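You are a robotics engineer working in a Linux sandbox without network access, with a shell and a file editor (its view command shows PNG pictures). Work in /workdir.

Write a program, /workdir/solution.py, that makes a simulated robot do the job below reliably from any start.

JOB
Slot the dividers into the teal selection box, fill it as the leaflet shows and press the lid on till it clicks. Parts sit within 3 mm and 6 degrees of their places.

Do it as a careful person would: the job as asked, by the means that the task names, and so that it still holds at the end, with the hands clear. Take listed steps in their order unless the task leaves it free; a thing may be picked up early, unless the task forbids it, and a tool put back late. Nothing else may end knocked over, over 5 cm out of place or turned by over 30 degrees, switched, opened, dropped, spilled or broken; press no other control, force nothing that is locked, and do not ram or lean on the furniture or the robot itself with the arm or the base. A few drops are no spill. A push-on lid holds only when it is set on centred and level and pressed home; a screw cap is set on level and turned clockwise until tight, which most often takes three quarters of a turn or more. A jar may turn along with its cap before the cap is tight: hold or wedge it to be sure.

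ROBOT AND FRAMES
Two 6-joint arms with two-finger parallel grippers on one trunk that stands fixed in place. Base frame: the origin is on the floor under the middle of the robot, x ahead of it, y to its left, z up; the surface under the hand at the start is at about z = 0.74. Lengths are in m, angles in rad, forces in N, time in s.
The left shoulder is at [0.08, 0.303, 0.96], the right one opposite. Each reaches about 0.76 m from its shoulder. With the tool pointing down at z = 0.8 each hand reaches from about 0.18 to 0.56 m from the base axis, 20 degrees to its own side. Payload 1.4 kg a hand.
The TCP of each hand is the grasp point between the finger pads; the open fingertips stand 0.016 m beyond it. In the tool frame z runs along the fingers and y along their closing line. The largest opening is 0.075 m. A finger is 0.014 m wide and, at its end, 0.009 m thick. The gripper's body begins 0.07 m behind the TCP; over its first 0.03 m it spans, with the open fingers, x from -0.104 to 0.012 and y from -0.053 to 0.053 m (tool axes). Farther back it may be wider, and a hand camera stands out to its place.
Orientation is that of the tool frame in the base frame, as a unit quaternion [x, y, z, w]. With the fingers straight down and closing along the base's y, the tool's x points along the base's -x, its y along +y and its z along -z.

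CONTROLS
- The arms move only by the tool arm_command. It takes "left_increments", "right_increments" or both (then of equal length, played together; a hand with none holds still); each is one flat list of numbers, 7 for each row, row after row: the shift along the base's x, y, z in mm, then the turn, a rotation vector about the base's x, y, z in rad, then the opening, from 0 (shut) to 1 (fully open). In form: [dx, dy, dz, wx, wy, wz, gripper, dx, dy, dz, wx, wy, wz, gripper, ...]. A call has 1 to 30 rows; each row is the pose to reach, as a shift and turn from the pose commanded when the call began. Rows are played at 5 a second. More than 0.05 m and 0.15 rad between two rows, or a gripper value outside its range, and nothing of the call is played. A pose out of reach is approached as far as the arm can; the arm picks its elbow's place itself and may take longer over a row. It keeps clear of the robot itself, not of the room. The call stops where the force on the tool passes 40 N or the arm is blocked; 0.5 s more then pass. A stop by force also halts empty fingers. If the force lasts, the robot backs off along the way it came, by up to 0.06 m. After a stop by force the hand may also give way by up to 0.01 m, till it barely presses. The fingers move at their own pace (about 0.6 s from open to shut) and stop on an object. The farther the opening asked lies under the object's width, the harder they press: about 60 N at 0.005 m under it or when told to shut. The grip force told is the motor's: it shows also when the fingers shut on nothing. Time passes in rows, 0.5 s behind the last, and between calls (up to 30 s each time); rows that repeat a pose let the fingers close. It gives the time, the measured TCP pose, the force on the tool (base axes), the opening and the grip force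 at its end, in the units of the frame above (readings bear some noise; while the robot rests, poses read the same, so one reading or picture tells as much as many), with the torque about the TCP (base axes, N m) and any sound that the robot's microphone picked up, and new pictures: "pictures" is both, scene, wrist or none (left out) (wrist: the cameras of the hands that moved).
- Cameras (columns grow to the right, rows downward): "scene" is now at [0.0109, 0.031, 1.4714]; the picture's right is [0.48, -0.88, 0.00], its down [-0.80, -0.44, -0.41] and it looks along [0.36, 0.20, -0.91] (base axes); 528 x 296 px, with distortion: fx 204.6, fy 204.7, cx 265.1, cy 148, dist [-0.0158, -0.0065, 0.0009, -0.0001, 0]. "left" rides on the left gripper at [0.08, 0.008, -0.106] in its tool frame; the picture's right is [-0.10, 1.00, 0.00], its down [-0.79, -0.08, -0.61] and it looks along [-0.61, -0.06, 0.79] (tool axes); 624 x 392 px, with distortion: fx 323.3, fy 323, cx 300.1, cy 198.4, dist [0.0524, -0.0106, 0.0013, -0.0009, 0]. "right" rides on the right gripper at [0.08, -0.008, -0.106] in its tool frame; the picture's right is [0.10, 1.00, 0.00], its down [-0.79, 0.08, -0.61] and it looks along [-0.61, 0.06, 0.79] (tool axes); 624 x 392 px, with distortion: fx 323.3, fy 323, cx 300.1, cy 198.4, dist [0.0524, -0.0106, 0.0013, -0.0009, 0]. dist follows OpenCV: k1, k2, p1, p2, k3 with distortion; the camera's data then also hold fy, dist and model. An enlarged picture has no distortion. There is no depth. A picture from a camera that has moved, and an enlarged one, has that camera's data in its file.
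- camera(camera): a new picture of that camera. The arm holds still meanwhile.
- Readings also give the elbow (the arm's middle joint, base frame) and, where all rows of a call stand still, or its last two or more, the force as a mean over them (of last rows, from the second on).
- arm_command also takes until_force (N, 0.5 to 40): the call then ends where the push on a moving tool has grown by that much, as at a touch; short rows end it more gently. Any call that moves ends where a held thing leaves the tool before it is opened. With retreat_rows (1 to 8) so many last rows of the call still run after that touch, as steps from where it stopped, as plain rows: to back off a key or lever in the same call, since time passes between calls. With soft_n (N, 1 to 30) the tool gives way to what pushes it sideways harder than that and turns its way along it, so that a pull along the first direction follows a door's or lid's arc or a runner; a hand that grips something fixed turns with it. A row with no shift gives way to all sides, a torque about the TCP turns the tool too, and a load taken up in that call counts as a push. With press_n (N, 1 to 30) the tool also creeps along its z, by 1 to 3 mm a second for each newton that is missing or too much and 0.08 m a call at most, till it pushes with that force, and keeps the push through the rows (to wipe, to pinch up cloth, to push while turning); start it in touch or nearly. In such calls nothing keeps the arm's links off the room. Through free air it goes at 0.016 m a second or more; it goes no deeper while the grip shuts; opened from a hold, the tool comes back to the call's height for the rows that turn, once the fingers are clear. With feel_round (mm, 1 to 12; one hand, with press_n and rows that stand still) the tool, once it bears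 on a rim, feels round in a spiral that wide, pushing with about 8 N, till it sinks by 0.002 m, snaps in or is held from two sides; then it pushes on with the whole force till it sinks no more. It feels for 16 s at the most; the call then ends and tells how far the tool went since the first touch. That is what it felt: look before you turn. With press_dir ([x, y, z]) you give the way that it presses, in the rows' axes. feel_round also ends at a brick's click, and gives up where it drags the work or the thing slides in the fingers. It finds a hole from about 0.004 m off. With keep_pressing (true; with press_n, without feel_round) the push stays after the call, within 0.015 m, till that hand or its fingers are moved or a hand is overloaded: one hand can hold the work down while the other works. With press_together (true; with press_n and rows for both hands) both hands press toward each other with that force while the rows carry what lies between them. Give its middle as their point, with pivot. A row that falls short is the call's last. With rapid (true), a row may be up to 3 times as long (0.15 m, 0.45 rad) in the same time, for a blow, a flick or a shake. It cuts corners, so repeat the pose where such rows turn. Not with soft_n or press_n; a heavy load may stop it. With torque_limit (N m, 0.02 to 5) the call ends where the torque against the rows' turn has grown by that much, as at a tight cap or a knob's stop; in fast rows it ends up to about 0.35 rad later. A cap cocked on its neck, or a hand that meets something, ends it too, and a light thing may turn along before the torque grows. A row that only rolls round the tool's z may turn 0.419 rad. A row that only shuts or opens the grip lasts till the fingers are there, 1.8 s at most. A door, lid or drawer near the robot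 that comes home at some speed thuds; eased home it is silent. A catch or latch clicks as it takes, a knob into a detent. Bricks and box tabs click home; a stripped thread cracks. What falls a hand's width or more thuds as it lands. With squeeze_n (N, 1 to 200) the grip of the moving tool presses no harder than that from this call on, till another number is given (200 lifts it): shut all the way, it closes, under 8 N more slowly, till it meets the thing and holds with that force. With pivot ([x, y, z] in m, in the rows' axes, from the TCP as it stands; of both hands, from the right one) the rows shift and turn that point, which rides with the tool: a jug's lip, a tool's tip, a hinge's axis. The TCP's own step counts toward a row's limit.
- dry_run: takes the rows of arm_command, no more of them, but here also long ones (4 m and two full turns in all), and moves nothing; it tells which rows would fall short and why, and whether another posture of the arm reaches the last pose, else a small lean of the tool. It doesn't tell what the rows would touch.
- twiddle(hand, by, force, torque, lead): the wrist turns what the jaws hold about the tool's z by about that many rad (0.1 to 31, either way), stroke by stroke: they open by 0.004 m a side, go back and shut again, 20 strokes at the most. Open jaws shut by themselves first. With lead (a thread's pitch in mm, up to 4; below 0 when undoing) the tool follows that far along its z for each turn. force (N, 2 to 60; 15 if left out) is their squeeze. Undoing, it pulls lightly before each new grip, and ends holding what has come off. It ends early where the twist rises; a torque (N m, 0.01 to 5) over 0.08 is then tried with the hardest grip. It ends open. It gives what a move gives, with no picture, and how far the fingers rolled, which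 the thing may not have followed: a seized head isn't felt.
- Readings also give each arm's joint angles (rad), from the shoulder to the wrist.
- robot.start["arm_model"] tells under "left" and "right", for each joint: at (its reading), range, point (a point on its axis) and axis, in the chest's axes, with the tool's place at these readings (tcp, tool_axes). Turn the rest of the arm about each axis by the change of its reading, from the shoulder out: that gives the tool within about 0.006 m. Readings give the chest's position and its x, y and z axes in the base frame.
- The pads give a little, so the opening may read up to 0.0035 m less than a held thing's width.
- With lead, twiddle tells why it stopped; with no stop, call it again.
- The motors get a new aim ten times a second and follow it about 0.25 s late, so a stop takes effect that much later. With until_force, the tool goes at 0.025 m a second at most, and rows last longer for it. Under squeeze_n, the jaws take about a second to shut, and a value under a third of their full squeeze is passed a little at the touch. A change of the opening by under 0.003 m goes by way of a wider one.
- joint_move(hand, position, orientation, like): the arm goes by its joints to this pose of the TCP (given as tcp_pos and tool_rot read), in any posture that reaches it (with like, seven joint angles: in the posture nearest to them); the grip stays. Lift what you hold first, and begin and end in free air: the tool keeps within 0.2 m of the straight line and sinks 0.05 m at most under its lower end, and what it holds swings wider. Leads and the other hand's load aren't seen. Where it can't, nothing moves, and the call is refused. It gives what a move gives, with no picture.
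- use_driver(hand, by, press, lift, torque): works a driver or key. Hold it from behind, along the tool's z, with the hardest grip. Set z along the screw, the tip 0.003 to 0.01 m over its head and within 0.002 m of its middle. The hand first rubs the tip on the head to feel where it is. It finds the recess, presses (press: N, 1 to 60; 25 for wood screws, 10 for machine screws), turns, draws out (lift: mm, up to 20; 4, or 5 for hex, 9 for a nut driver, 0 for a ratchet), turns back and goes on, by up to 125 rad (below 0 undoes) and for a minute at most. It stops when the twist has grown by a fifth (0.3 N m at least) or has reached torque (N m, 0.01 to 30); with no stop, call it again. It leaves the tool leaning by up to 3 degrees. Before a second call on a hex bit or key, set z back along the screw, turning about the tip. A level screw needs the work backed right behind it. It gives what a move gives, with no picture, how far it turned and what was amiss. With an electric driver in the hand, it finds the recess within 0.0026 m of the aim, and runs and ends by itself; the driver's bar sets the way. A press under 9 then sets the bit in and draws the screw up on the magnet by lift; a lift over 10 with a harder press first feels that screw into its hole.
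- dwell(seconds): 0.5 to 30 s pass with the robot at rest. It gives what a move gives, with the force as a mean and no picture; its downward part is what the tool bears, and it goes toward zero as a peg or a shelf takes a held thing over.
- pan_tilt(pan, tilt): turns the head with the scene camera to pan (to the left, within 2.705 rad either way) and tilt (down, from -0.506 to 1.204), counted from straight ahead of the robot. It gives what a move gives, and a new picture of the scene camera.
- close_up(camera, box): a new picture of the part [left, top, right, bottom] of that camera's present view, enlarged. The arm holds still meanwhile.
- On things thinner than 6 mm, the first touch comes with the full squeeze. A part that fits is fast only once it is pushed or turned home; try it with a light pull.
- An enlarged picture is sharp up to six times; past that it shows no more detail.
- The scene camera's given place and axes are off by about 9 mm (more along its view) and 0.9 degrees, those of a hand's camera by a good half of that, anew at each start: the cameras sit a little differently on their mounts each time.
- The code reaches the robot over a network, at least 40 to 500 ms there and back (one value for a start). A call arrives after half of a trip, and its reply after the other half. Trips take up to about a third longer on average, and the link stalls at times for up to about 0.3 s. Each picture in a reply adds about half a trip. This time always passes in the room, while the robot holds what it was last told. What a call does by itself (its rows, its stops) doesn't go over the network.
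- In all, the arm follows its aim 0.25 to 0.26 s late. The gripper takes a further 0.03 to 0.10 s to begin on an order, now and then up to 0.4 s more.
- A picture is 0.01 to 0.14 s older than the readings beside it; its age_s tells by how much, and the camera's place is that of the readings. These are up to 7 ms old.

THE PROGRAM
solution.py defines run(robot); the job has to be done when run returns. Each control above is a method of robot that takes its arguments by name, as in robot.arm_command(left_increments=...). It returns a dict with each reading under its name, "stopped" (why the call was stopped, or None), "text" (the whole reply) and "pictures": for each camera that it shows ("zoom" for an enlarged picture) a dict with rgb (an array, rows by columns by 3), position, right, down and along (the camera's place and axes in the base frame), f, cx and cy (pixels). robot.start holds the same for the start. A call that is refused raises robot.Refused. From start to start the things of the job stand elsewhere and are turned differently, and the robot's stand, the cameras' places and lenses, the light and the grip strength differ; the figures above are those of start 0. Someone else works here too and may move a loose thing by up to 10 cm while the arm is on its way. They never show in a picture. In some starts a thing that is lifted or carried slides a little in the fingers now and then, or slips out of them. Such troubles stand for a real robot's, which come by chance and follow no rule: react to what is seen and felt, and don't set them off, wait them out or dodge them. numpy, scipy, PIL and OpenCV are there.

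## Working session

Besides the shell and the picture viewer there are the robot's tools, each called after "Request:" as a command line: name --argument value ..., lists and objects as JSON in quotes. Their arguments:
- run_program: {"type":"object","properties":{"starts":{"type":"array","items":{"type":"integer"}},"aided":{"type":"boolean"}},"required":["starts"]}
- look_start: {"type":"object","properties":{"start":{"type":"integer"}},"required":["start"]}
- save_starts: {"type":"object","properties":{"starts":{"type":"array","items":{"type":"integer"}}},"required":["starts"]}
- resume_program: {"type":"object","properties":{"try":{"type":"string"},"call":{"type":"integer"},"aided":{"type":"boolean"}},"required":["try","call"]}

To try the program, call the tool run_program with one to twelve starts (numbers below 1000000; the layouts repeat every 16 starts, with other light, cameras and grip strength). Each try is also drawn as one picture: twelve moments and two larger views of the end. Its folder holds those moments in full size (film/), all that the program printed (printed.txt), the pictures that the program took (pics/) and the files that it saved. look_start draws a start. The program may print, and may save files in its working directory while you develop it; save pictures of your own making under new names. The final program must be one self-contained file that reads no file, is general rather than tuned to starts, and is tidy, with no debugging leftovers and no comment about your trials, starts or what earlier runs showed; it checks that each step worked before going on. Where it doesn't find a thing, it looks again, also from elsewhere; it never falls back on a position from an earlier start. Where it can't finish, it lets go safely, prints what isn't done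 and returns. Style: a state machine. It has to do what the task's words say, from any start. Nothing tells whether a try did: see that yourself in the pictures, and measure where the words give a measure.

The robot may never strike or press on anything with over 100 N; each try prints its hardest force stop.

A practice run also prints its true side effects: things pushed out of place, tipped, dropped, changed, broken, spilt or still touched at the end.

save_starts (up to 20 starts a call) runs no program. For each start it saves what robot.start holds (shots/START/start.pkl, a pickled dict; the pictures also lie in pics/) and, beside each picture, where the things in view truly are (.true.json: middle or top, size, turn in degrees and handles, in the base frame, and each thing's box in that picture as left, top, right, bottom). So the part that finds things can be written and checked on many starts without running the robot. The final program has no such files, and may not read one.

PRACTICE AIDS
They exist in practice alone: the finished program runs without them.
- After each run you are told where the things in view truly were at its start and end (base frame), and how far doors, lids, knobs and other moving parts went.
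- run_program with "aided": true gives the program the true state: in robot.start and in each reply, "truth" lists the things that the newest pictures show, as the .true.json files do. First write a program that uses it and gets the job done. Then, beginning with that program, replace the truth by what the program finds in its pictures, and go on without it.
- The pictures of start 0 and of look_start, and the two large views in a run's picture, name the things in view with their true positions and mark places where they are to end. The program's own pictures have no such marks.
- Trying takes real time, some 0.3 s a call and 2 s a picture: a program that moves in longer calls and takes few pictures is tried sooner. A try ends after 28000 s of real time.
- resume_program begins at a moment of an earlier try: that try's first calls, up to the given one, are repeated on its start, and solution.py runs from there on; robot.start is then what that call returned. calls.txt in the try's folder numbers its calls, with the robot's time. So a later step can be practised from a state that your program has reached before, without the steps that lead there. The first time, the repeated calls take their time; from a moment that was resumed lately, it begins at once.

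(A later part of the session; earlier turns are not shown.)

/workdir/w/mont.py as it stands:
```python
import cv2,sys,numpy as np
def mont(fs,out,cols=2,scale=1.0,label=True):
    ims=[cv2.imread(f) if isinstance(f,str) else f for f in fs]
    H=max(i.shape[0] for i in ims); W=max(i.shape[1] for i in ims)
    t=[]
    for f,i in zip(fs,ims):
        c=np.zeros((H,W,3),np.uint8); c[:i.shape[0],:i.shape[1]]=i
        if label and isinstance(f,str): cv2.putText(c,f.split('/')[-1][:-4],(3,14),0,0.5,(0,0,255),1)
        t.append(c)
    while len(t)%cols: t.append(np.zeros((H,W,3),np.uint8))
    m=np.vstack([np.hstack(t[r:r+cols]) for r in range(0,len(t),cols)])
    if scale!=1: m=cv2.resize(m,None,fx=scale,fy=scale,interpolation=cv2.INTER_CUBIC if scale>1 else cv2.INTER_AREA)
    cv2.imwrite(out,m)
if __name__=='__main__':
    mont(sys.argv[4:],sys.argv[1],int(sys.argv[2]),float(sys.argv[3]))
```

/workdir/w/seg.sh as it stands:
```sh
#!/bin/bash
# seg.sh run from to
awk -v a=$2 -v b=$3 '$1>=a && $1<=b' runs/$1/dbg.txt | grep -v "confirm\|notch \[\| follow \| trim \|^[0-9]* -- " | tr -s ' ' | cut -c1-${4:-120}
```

```bash
cd /workdir && w/seg.sh 055_start256 155 182 120 | grep -v "clasp 15" | head -24; python3 w/mont.py /tmp/m.png 2 0.55 $(ls runs/055_start256/fit163_*.jpg runs/055_start256/fit16[0-9]_*.jpg runs/055_start256/fit17[0-9]_*.jpg | sort -u | tail -30 | awk 'NR==1||NR==2') $(ls runs/049_start240/fit097_*.jpg) $(ls runs/049_start240/fit113_*.jpg)
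```

```text
155 box right [-0.5 1.1 -0.4 0.9 -0.8 3.9] share 0.94 n 130 s 1.4
155 placed notch-u [-26. 0.] world [-0.9 0.5] 0.2 deg share 0.98
155 == 2 notch-down divider right [ 309.9 -150.4 769.7] yaw 86>180 pitch 0.0
157 found [('notch-d', [343, -155, 770]), ('notch-d', [311, -150, 770])]
159 aim [ 1. 2.6 0.1 0.7 -2.1 5.3] share 0.97 s 0.8
159 miss [-0.9 1.1 -1.9 8.2 5.2 5. ]
162 last look [ 0. 0.1 0. 0. -0.1 5. ] share 0.77
170 grasp off [-0.9 -0. 0.4 0. -1.3 0. ] width 15.3 38.1
170 BACK OFF
172 == 2 notch-down divider right [ 308.8 -149.4 770. ] yaw 85>180 pitch 0.0
175 found [('notch-d', [343, -155, 770]), ('notch-d', [311, -149, 770])]
177 aim [ 0. 1.2 -0.1 0.5 -0.4 -0.8] share 1.00 s 0.4
177 miss [ 0.2 -0.3 -0.7 -1.6 2.7 5.4]
179 last look [ 0.5 0.8 0.4 -0. -1.4 -1. ] share 0.88
180 clasp 1.9/56.8
181 clasp 2.1/37.7
181 grasp off [ 0.1 0. -0.1 0. -1.8 -0. ] width 2.1 37.7ls: cannot access 'runs/055_start256/fit163_*.jpg': No such file or directory
```

View /tmp/m.png

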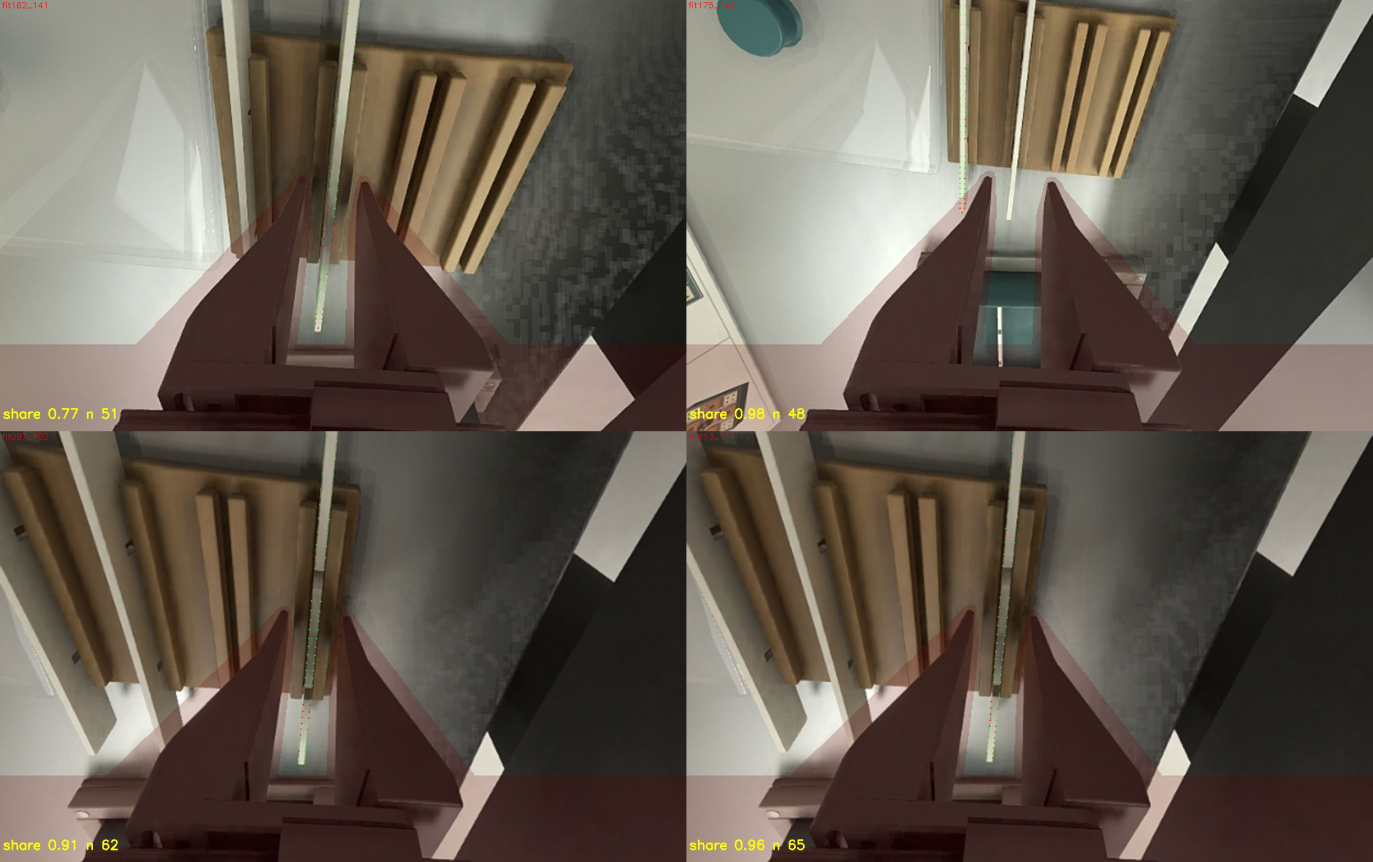

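Request:
run_program --starts '[260,261,262,263,264,265,266,267,268,269,270,271]'

```text
start 260: the program ran to its end; ended at 903 s after 500 calls; force stops 0; side effects: none; picture: runs/056_start260/film.png
truly, at the start (base frame, m): cream divider middle [0.302, -0.12, 0.759], turned -96.0 degrees; cream divider middle [0.334, -0.124, 0.759], turned -96.0 degrees; cream divider middle [0.367, -0.127, 0.759], turned -96.0 degrees; cream divider middle [0.4, -0.13, 0.759], turned -96.0 degrees; raspberry brownie middle [0.385, 0.324, 0.759], turned 85.0 degrees; toffee brownie middle [0.34, 0.46, 0.759], turned 152.0 degrees; toffee brownie middle [0.421, 0.482, 0.759], turned -84.0 degrees; toffee brownie middle [0.507, 0.471, 0.759], turned -86.0 degrees; toffee brownie middle [0.515, 0.4, 0.759], turned -81.0 degrees; pistachio blondie middle [0.363, 0.385, 0.759], turned -88.0 degrees; pistachio blondie middle [0.442, 0.419, 0.759], turned -22.0 degrees; pistachio blondie middle [0.446, 0.322, 0.759], turned -86.0 degrees; pistachio blondie middle [0.522, 0.33, 0.759], turned -81.0 degrees; clear lid middle [0.551, -0.167, 0.756], turned -96.0 degrees; teal selection box middle [0.39, 0.085, 0.765], turned -90.0 degrees; pink tip cover middle [0.346, 0.61, 0.761], turned -90.0 degrees
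truly, at the end (base frame, m): cream divider middle [0.417, 0.086, 0.761], turned -90.0 degrees; cream divider middle [0.364, 0.086, 0.761], turned -90.0 degrees; cream divider middle [0.39, 0.06, 0.761], turned 180.0 degrees; cream divider middle [0.391, 0.113, 0.761], turned 180.0 degrees; raspberry brownie middle [0.39, 0.086, 0.765], turned 90.0 degrees; toffee brownie middle [0.338, 0.087, 0.765], turned -180.0 degrees; toffee brownie middle [0.444, 0.086, 0.765], turned -90.0 degrees; toffee brownie middle [0.39, 0.139, 0.765], turned -90.0 degrees; toffee brownie middle [0.39, 0.034, 0.765], turned -90.0 degrees; pistachio blondie middle [0.338, 0.034, 0.765], turned -90.0 degrees; pistachio blondie middle [0.338, 0.139, 0.765], turned 0.0 degrees; pistachio blondie middle [0.443, 0.034, 0.765], turned -90.0 degrees; pistachio blondie middle [0.443, 0.137, 0.765], turned -90.0 degrees; clear lid middle [0.39, 0.086, 0.793], turned 0.0 degrees; pink tip cover middle [0.346, 0.61, 0.761], turned -90.0 degrees; brownie tray middle [0.439, 0.393, 0.745], turned -84.0 degrees
The box is filled and its lid is on.

start 261: the program ran to its end; ended at 1022 s after 588 calls; force stops 0; side effects: none; picture: runs/056_start261/film.png
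truly, at the start (base frame, m): cream divider middle [0.289, -0.148, 0.759], turned -91.0 degrees; cream divider middle [0.322, -0.149, 0.759], turned -91.0 degrees; cream divider middle [0.355, -0.149, 0.759], turned -91.0 degrees; cream divider middle [0.388, -0.15, 0.759], turned -91.0 degrees; raspberry brownie middle [0.339, 0.28, 0.759], turned -81.0 degrees; toffee brownie middle [0.324, 0.422, 0.759], turned -88.0 degrees; toffee brownie middle [0.399, 0.43, 0.759], turned -83.0 degrees; toffee brownie middle [0.475, 0.438, 0.759], turned -86.0 degrees; toffee brownie middle [0.482, 0.367, 0.759], turned -81.0 degrees; pistachio blondie middle [0.345, 0.351, 0.759], turned 169.0 degrees; pistachio blondie middle [0.407, 0.359, 0.759], turned -83.0 degrees; pistachio blondie middle [0.414, 0.288, 0.759], turned -86.0 degrees; pistachio blondie middle [0.49, 0.296, 0.759], turned -81.0 degrees; clear lid middle [0.537, -0.149, 0.756], turned -159.0 degrees; teal selection box middle [0.39, 0.085, 0.765], turned -90.0 degrees; pink tip cover middle [0.346, 0.61, 0.761], turned -90.0 degrees
truly, at the end (base frame, m): cream divider middle [0.416, 0.085, 0.761], turned -90.0 degrees; cream divider middle [0.363, 0.084, 0.761], turned -90.0 degrees; cream divider middle [0.389, 0.058, 0.761], turned -180.0 degrees; cream divider middle [0.389, 0.111, 0.761], turned -180.0 degrees; raspberry brownie middle [0.389, 0.084, 0.765], turned -90.0 degrees; toffee brownie middle [0.337, 0.084, 0.765], turned -90.0 degrees; toffee brownie middle [0.441, 0.084, 0.765], turned -90.0 degrees; toffee brownie middle [0.389, 0.136, 0.765], turned -90.0 degrees; toffee brownie middle [0.391, 0.032, 0.765], turned -90.0 degrees; pistachio blondie middle [0.337, 0.139, 0.765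], turned 180.0 degrees; pistachio blondie middle [0.442, 0.137, 0.765], turned -90.0 degrees; pistachio blondie middle [0.442, 0.034, 0.765], turned -90.0 degrees; pistachio blondie middle [0.337, 0.032, 0.765], turned -90.0 degrees; clear lid middle [0.389, 0.085, 0.793], turned -90.0 degrees; brownie tray middle [0.407, 0.359, 0.745], turned -84.0 degrees; pink tip cover middle [0.346, 0.61, 0.761], turned -90.0 degrees
The box is filled and its lid is on.

start 262: the program ran to its end; ended at 849 s after 592 calls; force stops 0; side effects: none; picture: runs/056_start262/film.png
truly, at the start (base frame, m): cream divider middle [0.309, -0.319, 0.759], turned -85.0 degrees; cream divider middle [0.341, -0.316, 0.759], turned -85.0 degrees; cream divider middle [0.374, -0.313, 0.759], turned -85.0 degrees; cream divider middle [0.407, -0.31, 0.759], turned -85.0 degrees; raspberry brownie middle [0.374, 0.093, 0.759], turned -65.0 degrees; toffee brownie middle [0.32, 0.225, 0.759], turned -72.0 degrees; toffee brownie middle [0.391, 0.254, 0.759], turned -67.0 degrees; toffee brownie middle [0.461, 0.282, 0.759], turned -70.0 degrees; toffee brownie middle [0.507, 0.221, 0.759], turned 102.0 degrees; pistachio blondie middle [0.347, 0.159, 0.759], turned -72.0 degrees; pistachio blondie middle [0.418, 0.188, 0.759], turned -67.0 degrees; pistachio blondie middle [0.444, 0.122, 0.759], turned -70.0 degrees; pistachio blondie middle [0.515, 0.151, 0.759], turned -65.0 degrees; clear lid middle [0.525, -0.36, 0.756], turned -90.0 degrees; teal selection box middle [0.39, -0.115, 0.765], turned -90.0 degrees; brownie tray middle [0.418, 0.188, 0.745], turned -68.0 degrees
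truly, at the end (base frame, m): cream divider middle [0.364, -0.116, 0.761], turned -90.0 degrees; cream divider middle [0.418, -0.115, 0.761], turned -90.0 degrees; cream divider middle [0.391, -0.142, 0.761], turned 0.0 degrees; cream divider middle [0.391, -0.089, 0.761], turned 0.0 degrees; raspberry brownie middle [0.391, -0.114, 0.765], turned -90.0 degrees; toffee brownie middle [0.339, -0.116, 0.765], turned -90.0 degrees; toffee brownie middle [0.443, -0.115, 0.765], turned -90.0 degrees; toffee brownie middle [0.391, -0.064, 0.765], turned -91.0 degrees; toffee brownie middle [0.392, -0.168, 0.765], turned 89.0 degrees; pistachio blondie middle [0.442, -0.166, 0.765], turned -90.0 degrees; pistachio blondie middle [0.338, -0.062, 0.765], turned -90.0 degrees; pistachio blondie middle [0.338, -0.167, 0.765], turned -90.0 degrees; pistachio blondie middle [0.443, -0.063, 0.765], turned -90.0 degrees; clear lid middle [0.391, -0.115, 0.793], turned -90.0 degrees; pink tip cover middle [0.346, 0.41, 0.761], turned -90.0 degrees; white screw ring middle [0.346, 0.47, 0.753], turned -90.0 degrees
The box is filled and its lid is on.

start 263: the program ran to its end; ended at 724 s after 486 calls; force stops 0; side effects: none; picture: runs/056_start263/film.png
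truly, at the start (base frame, m): 
truly, at the end (base frame, m): cream divider middle [0.313, -0.115, 0.761], turned -90.0 degrees; cream divider middle [0.366, -0.115, 0.761], turned -90.0 degrees; cream divider middle [0.339, -0.141, 0.761], turned -180.0 degrees; cream divider middle [0.34, -0.089, 0.761], turned -180.0 degrees; raspberry brownie middle [0.339, -0.115, 0.765], turned -90.0 degrees; toffee brownie middle [0.392, -0.115, 0.765], turned -90.0 degrees; toffee brownie middle [0.339, -0.062, 0.765], turned -90.0 degrees; toffee brownie middle [0.34, -0.167, 0.765], turned -180.0 degrees; toffee brownie middle [0.288, -0.115, 0.765], turned 0.0 degrees; pistachio blondie middle [0.288, -0.167, 0.765], turned -90.0 degrees; pistachio blondie middle [0.288, -0.062, 0.765], turned -180.0 degrees; pistachio blondie middle [0.392, -0.166, 0.765], turned -90.0 degrees; pistachio blondie middle [0.393, -0.061, 0.765], turned -90.0 degrees; clear lid middle [0.34, -0.115, 0.793], turned -90.0 degrees; pink tip cover middle [0.296, 0.41, 0.761], turned -90.0 degrees; orange tip cover middle [0.359, 0.41, 0.761], turned -90.0 degrees
The box is filled and its lid is on.

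start 264: the program ran to its end; ended at 766 s after 513 calls; force stops 0; side effects: none; picture: runs/056_start264/film.png
truly, at the start (base frame, m): cream divider middle [0.209, -0.256, 0.759], turned -89.0 degrees; cream divider middle [0.242, -0.255, 0.759], turned -89.0 degrees; cream divider middle [0.275, -0.255, 0.759], turned -89.0 degrees; cream divider middle [0.308, -0.254, 0.759], turned -89.0 degrees; raspberry brownie middle [0.325, 0.152, 0.759], turned -92.0 degrees; toffee brownie middle [0.349, 0.277, 0.759], turned 94.0 degrees; toffee brownie middle [0.413, 0.287, 0.759], turned -94.0 degrees; toffee brownie middle [0.504, 0.29, 0.759], turned 147.0 degrees; toffee brownie middle [0.483, 0.21, 0.759], turned -92.0 degrees; pistachio blondie middle [0.308, 0.219, 0.759], turned 3.0 degrees; pistachio blondie middle [0.407, 0.216, 0.759], turned -94.0 degrees; pistachio blondie middle [0.409, 0.131, 0.759], turned 13.0 degrees; pistachio blondie middle [0.477, 0.139, 0.759], turned -92.0 degrees; clear lid middle [0.461, -0.258, 0.756], turned -86.0 degrees; pink tip cover middle [0.246, 0.51, 0.761], turned -90.0 degrees; teal selection box middle [0.29, -0.015, 0.765], turned -90.0 degrees
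truly, at the end (base frame, m): cream divider middle [0.264, -0.016, 0.761], turned -90.0 degrees; cream divider middle [0.317, -0.015, 0.761], turned -90.0 degrees; cream divider middle [0.29, 0.011, 0.761], turned 0.0 degrees; cream divider middle [0.291, -0.042, 0.761], turned 1.0 degrees; raspberry brownie middle [0.289, -0.015, 0.765], turned -89.0 degrees; toffee brownie middle [0.29, 0.037, 0.765], turned 90.0 degrees; toffee brownie middle [0.341, -0.015, 0.765], turned -89.0 degrees; toffee brownie middle [0.237, -0.016, 0.765], turned 90.0 degrees; toffee brownie middle [0.291, -0.067, 0.765], turned -90.0 degrees; pistachio blondie middle [0.238, -0.068, 0.765], turned 0.0 degrees; pistachio blondie middle [0.236, 0.036, 0.765], turned -90.0 degrees; pistachio blondie middle [0.342, 0.037, 0.765], turned 0.0 degrees; pistachio blondie middle [0.343, -0.068, 0.765], turned -90.0 degrees; clear lid middle [0.29, -0.015, 0.793], turned -90.0 degrees; orange tip cover middle [0.309, 0.51, 0.761], turned -90.0 degrees; pink tip cover middle [0.246, 0.51, 0.761], turned -90.0 degrees
The box is filled and its lid is on.

start 265: the program ran to its end; ended at 836 s after 591 calls; force stops 0; side effects: none; picture: runs/056_start265/film.png
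truly, at the start (base frame, m): 
truly, at the end (base frame, m): cream divider middle [0.417, -0.014, 0.761], turned -90.0 degrees; cream divider middle [0.364, -0.014, 0.761], turned -90.0 degrees; cream divider middle [0.391, 0.012, 0.761], turned -180.0 degrees; cream divider middle [0.391, -0.041, 0.761], turned -180.0 degrees; raspberry brownie middle [0.39, -0.014, 0.765], turned -90.0 degrees; toffee brownie middle [0.338, -0.014, 0.765], turned -90.0 degrees; toffee brownie middle [0.443, -0.013, 0.765], turned -90.0 degrees; toffee brownie middle [0.391, 0.04, 0.765], turned 179.0 degrees; toffee brownie middle [0.391, -0.066, 0.765], turned -90.0 degrees; pistachio blondie middle [0.338, 0.037, 0.765], turned -90.0 degrees; pistachio blondie middle [0.443, 0.037, 0.765], turned -90.0 degrees; pistachio blondie middle [0.339, -0.066, 0.765], turned -179.0 degrees; pistachio blondie middle [0.443, -0.065, 0.765], turned -89.0 degrees; clear lid middle [0.391, -0.014, 0.793], turned -90.0 degrees; pink tip cover middle [0.346, 0.51, 0.761], turned -90.0 degrees; orange tip cover middle [0.409, 0.51, 0.761], turned -90.0 degrees
The box is filled and its lid is on.

start 266: the program ran to its end; ended at 831 s after 501 calls; force stops 0; side effects: none; picture: runs/056_start266/film.png
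truly, at the start (base frame, m): cream divider middle [0.29, -0.237, 0.759], turned -94.0 degrees; cream divider middle [0.323, -0.239, 0.759], turned -94.0 degrees; cream divider middle [0.356, -0.241, 0.759], turned -94.0 degrees; cream divider middle [0.389, -0.244, 0.759], turned -94.0 degrees; raspberry brownie middle [0.391, 0.245, 0.759], turned -73.0 degrees; toffee brownie middle [0.322, 0.392, 0.759], turned -74.0 degrees; toffee brownie middle [0.394, 0.418, 0.759], turned -69.0 degrees; toffee brownie middle [0.483, 0.446, 0.759], turned 51.0 degrees; toffee brownie middle [0.497, 0.372, 0.759], turned -58.0 degrees; pistachio blondie middle [0.346, 0.325, 0.759], turned -74.0 degrees; pistachio blondie middle [0.418, 0.351, 0.759], turned -69.0 degrees; pistachio blondie middle [0.442, 0.284, 0.759], turned -72.0 degrees; pistachio blondie middle [0.513, 0.309, 0.759], turned -67.0 degrees; clear lid middle [0.515, -0.195, 0.756], turned -89.0 degrees; teal selection box middle [0.39, 0.035, 0.765], turned -90.0 degrees; divider rack middle [0.34, -0.24, 0.748], turned -94.0 degrees
truly, at the end (base frame, m): cream divider middle [0.363, 0.036, 0.761], turned -90.0 degrees; cream divider middle [0.416, 0.037, 0.761], turned -90.0 degrees; cream divider middle [0.389, 0.01, 0.761], turned -180.0 degrees; cream divider middle [0.389, 0.063, 0.761], turned -180.0 degrees; raspberry brownie middle [0.388, 0.035, 0.765], turned -90.0 degrees; toffee brownie middle [0.389, -0.016, 0.765], turned -90.0 degrees; toffee brownie middle [0.441, 0.035, 0.765], turned -90.0 degrees; toffee brownie middle [0.389, 0.089, 0.765], turned 0.0 degrees; toffee brownie middle [0.336, 0.036, 0.765], turned 0.0 degrees; pistachio blondie middle [0.337, -0.016, 0.765],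 turned -90.0 degrees; pistachio blondie middle [0.337, 0.088, 0.765], turned -90.0 degrees; pistachio blondie middle [0.441, -0.015, 0.765], turned -90.0 degrees; pistachio blondie middle [0.441, 0.088, 0.765], turned -90.0 degrees; clear lid middle [0.389, 0.036, 0.793], turned -90.0 degrees; pink tip cover middle [0.346, 0.56, 0.761], turned -90.0 degrees; orange tip cover middle [0.409, 0.56, 0.761], turned -90.0 degrees
The box is filled and its lid is on.

start 267: the program ran to its end; ended at 836 s after 454 calls; force stops 0; side effects: none; picture: runs/056_start267/film.png
truly, at the start (base frame, m): cream divider middle [0.293, -0.303, 0.759], turned -77.0 degrees; cream divider middle [0.325, -0.296, 0.759], turned -77.0 degrees; cream divider middle [0.358, -0.288, 0.759], turned -77.0 degrees; cream divider middle [0.39, -0.281, 0.759], turned -77.0 degrees; raspberry brownie middle [0.39, 0.164, 0.759], turned -85.0 degrees; toffee brownie middle [0.386, 0.306, 0.759], turned -92.0 degrees; toffee brownie middle [0.449, 0.298, 0.759], turned -20.0 degrees; toffee brownie middle [0.537, 0.324, 0.759], turned -151.0 degrees; toffee brownie middle [0.522, 0.237, 0.759], turned 169.0 degrees; pistachio blondie middle [0.388, 0.235, 0.759], turned -92.0 degrees; pistachio blondie middle [0.464, 0.237, 0.759], turned -87.0 degrees; pistachio blondie middle [0.475, 0.159, 0.759], turned -92.0 degrees; pistachio blondie middle [0.542, 0.169, 0.759], turned -85.0 degrees; clear lid middle [0.518, -0.321, 0.756], turned -89.0 degrees; pink tip cover middle [0.346, 0.46, 0.761], turned -90.0 degrees; teal selection box middle [0.39, -0.065, 0.765], turned -90.0 degrees
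truly, at the end (base frame, m): cream divider middle [0.362, -0.066, 0.761], turned -90.0 degrees; cream divider middle [0.415, -0.067, 0.761], turned -90.0 degrees; cream divider middle [0.389, -0.093, 0.761], turned 0.0 degrees; cream divider middle [0.389, -0.04, 0.761], turned 0.0 degrees; raspberry brownie middle [0.389, -0.066, 0.765], turned -90.0 degrees; toffee brownie middle [0.389, -0.119, 0.765], turned -90.0 degrees; toffee brownie middle [0.336, -0.066, 0.765], turned 0.0 degrees; toffee brownie middle [0.389, -0.014, 0.765], turned 90.0 degrees; toffee brownie middle [0.443, -0.066, 0.765], turned 180.0 degrees; pistachio blondie middle [0.337, -0.119, 0.765], turned -90.0 degrees; pistachio blondie middle [0.337, -0.013, 0.765], turned -90.0 degrees; pistachio blondie middle [0.441, -0.117, 0.765], turned -90.0 degrees; pistachio blondie middle [0.44, -0.014, 0.765], turned -90.0 degrees; clear lid middle [0.389, -0.066, 0.793], turned -90.0 degrees; pink tip cover middle [0.346, 0.46, 0.761], turned -90.0 degrees; white screw ring middle [0.346, 0.52, 0.753], turned -90.0 degrees
The box is filled and its lid is on.

start 268: the program ran to its end; ended at 780 s after 517 calls; force stops 0; side effects: none; picture: runs/056_start268/film.png
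truly, at the start (base frame, m): 
truly, at the end (base frame, m): cream divider middle [0.313, -0.015, 0.761], turned -90.0 degrees; cream divider middle [0.366, -0.015, 0.761], turned -90.0 degrees; cream divider middle [0.34, -0.042, 0.761], turned -180.0 degrees; cream divider middle [0.339, 0.011, 0.761], turned 0.0 degrees; raspberry brownie middle [0.338, -0.015, 0.765], turned 90.0 degrees; toffee brownie middle [0.339, -0.067, 0.765], turned -90.0 degrees; toffee brownie middle [0.391, -0.016, 0.765], turned -90.0 degrees; toffee brownie middle [0.34, 0.036, 0.765], turned -90.0 degrees; toffee brownie middle [0.287, -0.015, 0.765], turned 0.0 degrees; pistachio blondie middle [0.288, -0.067, 0.765], turned -90.0 degrees; pistachio blondie middle [0.392, 0.037, 0.765], turned -90.0 degrees; pistachio blondie middle [0.392, -0.067, 0.765], turned -90.0 degrees; pistachio blondie middle [0.287, 0.036, 0.765], turned -180.0 degrees; clear lid middle [0.34, -0.016, 0.793], turned -89.0 degrees; pink tip cover middle [0.296, 0.51, 0.761], turned -90.0 degrees; orange tip cover middle [0.359, 0.51, 0.761], turned -90.0 degrees
The box is filled and its lid is on.

start 269: the program ran to its end; ended at 727 s after 510 calls; force stops 0; side effects: none; picture: runs/056_start269/film.png
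truly, at the start (base frame, m): 
truly, at the end (base frame, m): cream divider middle [0.364, -0.114, 0.761], turned -90.0 degrees; cream divider middle [0.417, -0.114, 0.761], turned -90.0 degrees; cream divider middle [0.39, -0.14, 0.761], turned 0.0 degrees; cream divider middle [0.39, -0.087, 0.761], turned 0.0 degrees; raspberry brownie middle [0.389, -0.114, 0.765], turned 0.0 degrees; toffee brownie middle [0.339, -0.114, 0.765], turned -180.0 degrees; toffee brownie middle [0.442, -0.114, 0.765], turned -90.0 degrees; toffee brownie middle [0.389, -0.061, 0.765], turned 0.0 degrees; toffee brownie middle [0.39, -0.167, 0.765], turned -90.0 degrees; pistachio blondie middle [0.443, -0.166, 0.765], turned 180.0 degrees; pistachio blondie middle [0.338, -0.061, 0.765], turned -90.0 degrees; pistachio blondie middle [0.338, -0.166, 0.765], turned -89.0 degrees; pistachio blondie middle [0.442, -0.062, 0.765], turned -90.0 degrees; clear lid middle [0.39, -0.114, 0.793], turned -90.0 degrees; pink tip cover middle [0.346, 0.41, 0.761], turned -90.0 degrees; white screw ring middle [0.346, 0.47, 0.753], turned -90.0 degrees
The box is filled and its lid is on.

start 270: the program ran to its end; ended at 1333 s after 790 calls; force stops 0; side effects: none; picture: runs/056_start270/film.png
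truly, at the start (base frame, m): 
truly, at the end (base frame, m): cream divider middle [0.364, -0.115, 0.761], turned -90.0 degrees; cream divider middle [0.417, -0.115, 0.761], turned -90.0 degrees; cream divider middle [0.391, -0.142, 0.761], turned 180.0 degrees; cream divider middle [0.391, -0.089, 0.761], turned -180.0 degrees; raspberry brownie middle [0.391, -0.116, 0.765], turned -90.0 degrees; toffee brownie middle [0.392, -0.063, 0.765], turned 180.0 degrees; toffee brownie middle [0.391, -0.168, 0.765], turned -90.0 degrees; toffee brownie middle [0.338, -0.114, 0.765], turned 180.0 degrees; toffee brownie middle [0.444, -0.115, 0.765], turned 180.0 degrees; pistachio blondie middle [0.446, -0.162, 0.77], turned -5.0 degrees; pistachio blondie middle [0.337, -0.063, 0.765], turned -91.0 degrees; pistachio blondie middle [0.339, -0.166, 0.765], turned -90.0 degrees; pistachio blondie middle [0.444, -0.064, 0.765], turned -90.0 degrees; clear lid middle [0.504, -0.358, 0.756], turned 87.0 degrees; pink tip cover middle [0.346, 0.41, 0.761], turned -90.0 degrees; white screw ring middle [0.346, 0.47, 0.753], turned -90.0 degrees
Not done: 1 x lid

start 271: the program ran to its end; ended at 908 s after 618 calls; force stops 0; side effects: none; picture: runs/056_start271/film.png
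truly, at the start (base frame, m): 
truly, at the end (base frame, m): cream divider middle [0.417, 0.086, 0.761], turned -90.0 degrees; cream divider middle [0.364, 0.086, 0.761], turned -90.0 degrees; cream divider middle [0.39, 0.06, 0.761], turned 180.0 degrees; cream divider middle [0.39, 0.113, 0.761], turned -180.0 degrees; raspberry brownie middle [0.39, 0.087, 0.765], turned -90.0 degrees; toffee brownie middle [0.389, 0.034, 0.765], turned -90.0 degrees; toffee brownie middle [0.442, 0.086, 0.765], turned -90.0 degrees; toffee brownie middle [0.39, 0.138, 0.765], turned -90.0 degrees; toffee brownie middle [0.339, 0.086, 0.765], turned -90.0 degrees; pistachio blondie middle [0.337, 0.033, 0.765], turned -90.0 degrees; pistachio blondie middle [0.442, 0.137, 0.765], turned -90.0 degrees; pistachio blondie middle [0.443, 0.034, 0.765], turned -90.0 degrees; pistachio blondie middle [0.338, 0.137, 0.765], turned -90.0 degrees; clear lid middle [0.39, 0.086, 0.793], turned 180.0 degrees; pink tip cover middle [0.346, 0.61, 0.761], turned -90.0 degrees; orange tip cover middle [0.409, 0.61, 0.761], turned -90.0 degrees
The box is filled and its lid is on.
```

```bash
cd /workdir && ls && wc -l s/*.py && cat build.sh final.sh res.sh && ls -d s_bak_* | tail -3 && cp -r s s_bak_056
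```

```text
build.sh
dbg.txt
final.sh
final_046.py
pics
res.sh
runs
s
s_bak_025
s_bak_028
s_bak_030
s_bak_035
s_bak_042
s_bak_045
s_bak_049
shots
solution.py
start0
w
    92 s/a_geo.py
   184 s/b_view.py
   344 s/c2_find.py
    91 s/c_parts.py
   329 s/d_arm.py
   822 s/e_job.py
    29 s/x1.py
    17 s/x10.py
    21 s/x11.py
    26 s/x12.py
    12 s/x13.py
    45 s/x14.py
     3 s/x15.py
    22 s/x16.py
    29 s/x17.py
    14 s/x18.py
    36 s/x2.py
    18 s/x3.py
    27 s/x4.py
     9 s/x5.py
    35 s/x6.py
     8 s/x7.py
    28 s/x8.py
    23 s/x9.py
    48 s/x_common.py
    71 s/y_dbg.py
  2383 total
#!/bin/bash
# build.sh [extra files]: dev build with debugging
cd /workdir/s; cat a_geo.py b_view.py c_parts.py c2_find.py d_arm.py y_dbg.py "$@" > ../solution.py
#!/bin/bash
# final.sh: the program without its debugging
cd /workdir/s
python3 - <<'P'
import re
parts=[open(f).read().strip('\n') for f in ('a_geo.py','b_view.py','c_parts.py','c2_find.py','d_arm.py','e_job.py')]
lines=[l for l in '\n\n\n'.join(parts).split('\n') if '#DBG' not in l]
open('/workdir/solution.py','w').write('\n'.join(lines).rstrip('\n')+'\n')
P
cd /workdir; python3 w/lint.py; grep -n -i "dbg\|pickle\|open(" solution.py; wc -l solution.py
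#!/bin/bash
# res.sh RUN CALL [extra.py]: build a solution that goes on from a saved state
cd /workdir; ./build.sh e_job.py $3
cat >> solution.py <<P

def run(robot):
    robot = Counted(robot); DBG['call'] = $2
    job = dbg_resume(robot, '/workdir/runs/$1/state$(printf %03d $2).pkl')
    dbg_run(job, job.choose)
P
s_bak_042
s_bak_045
s_bak_049
```

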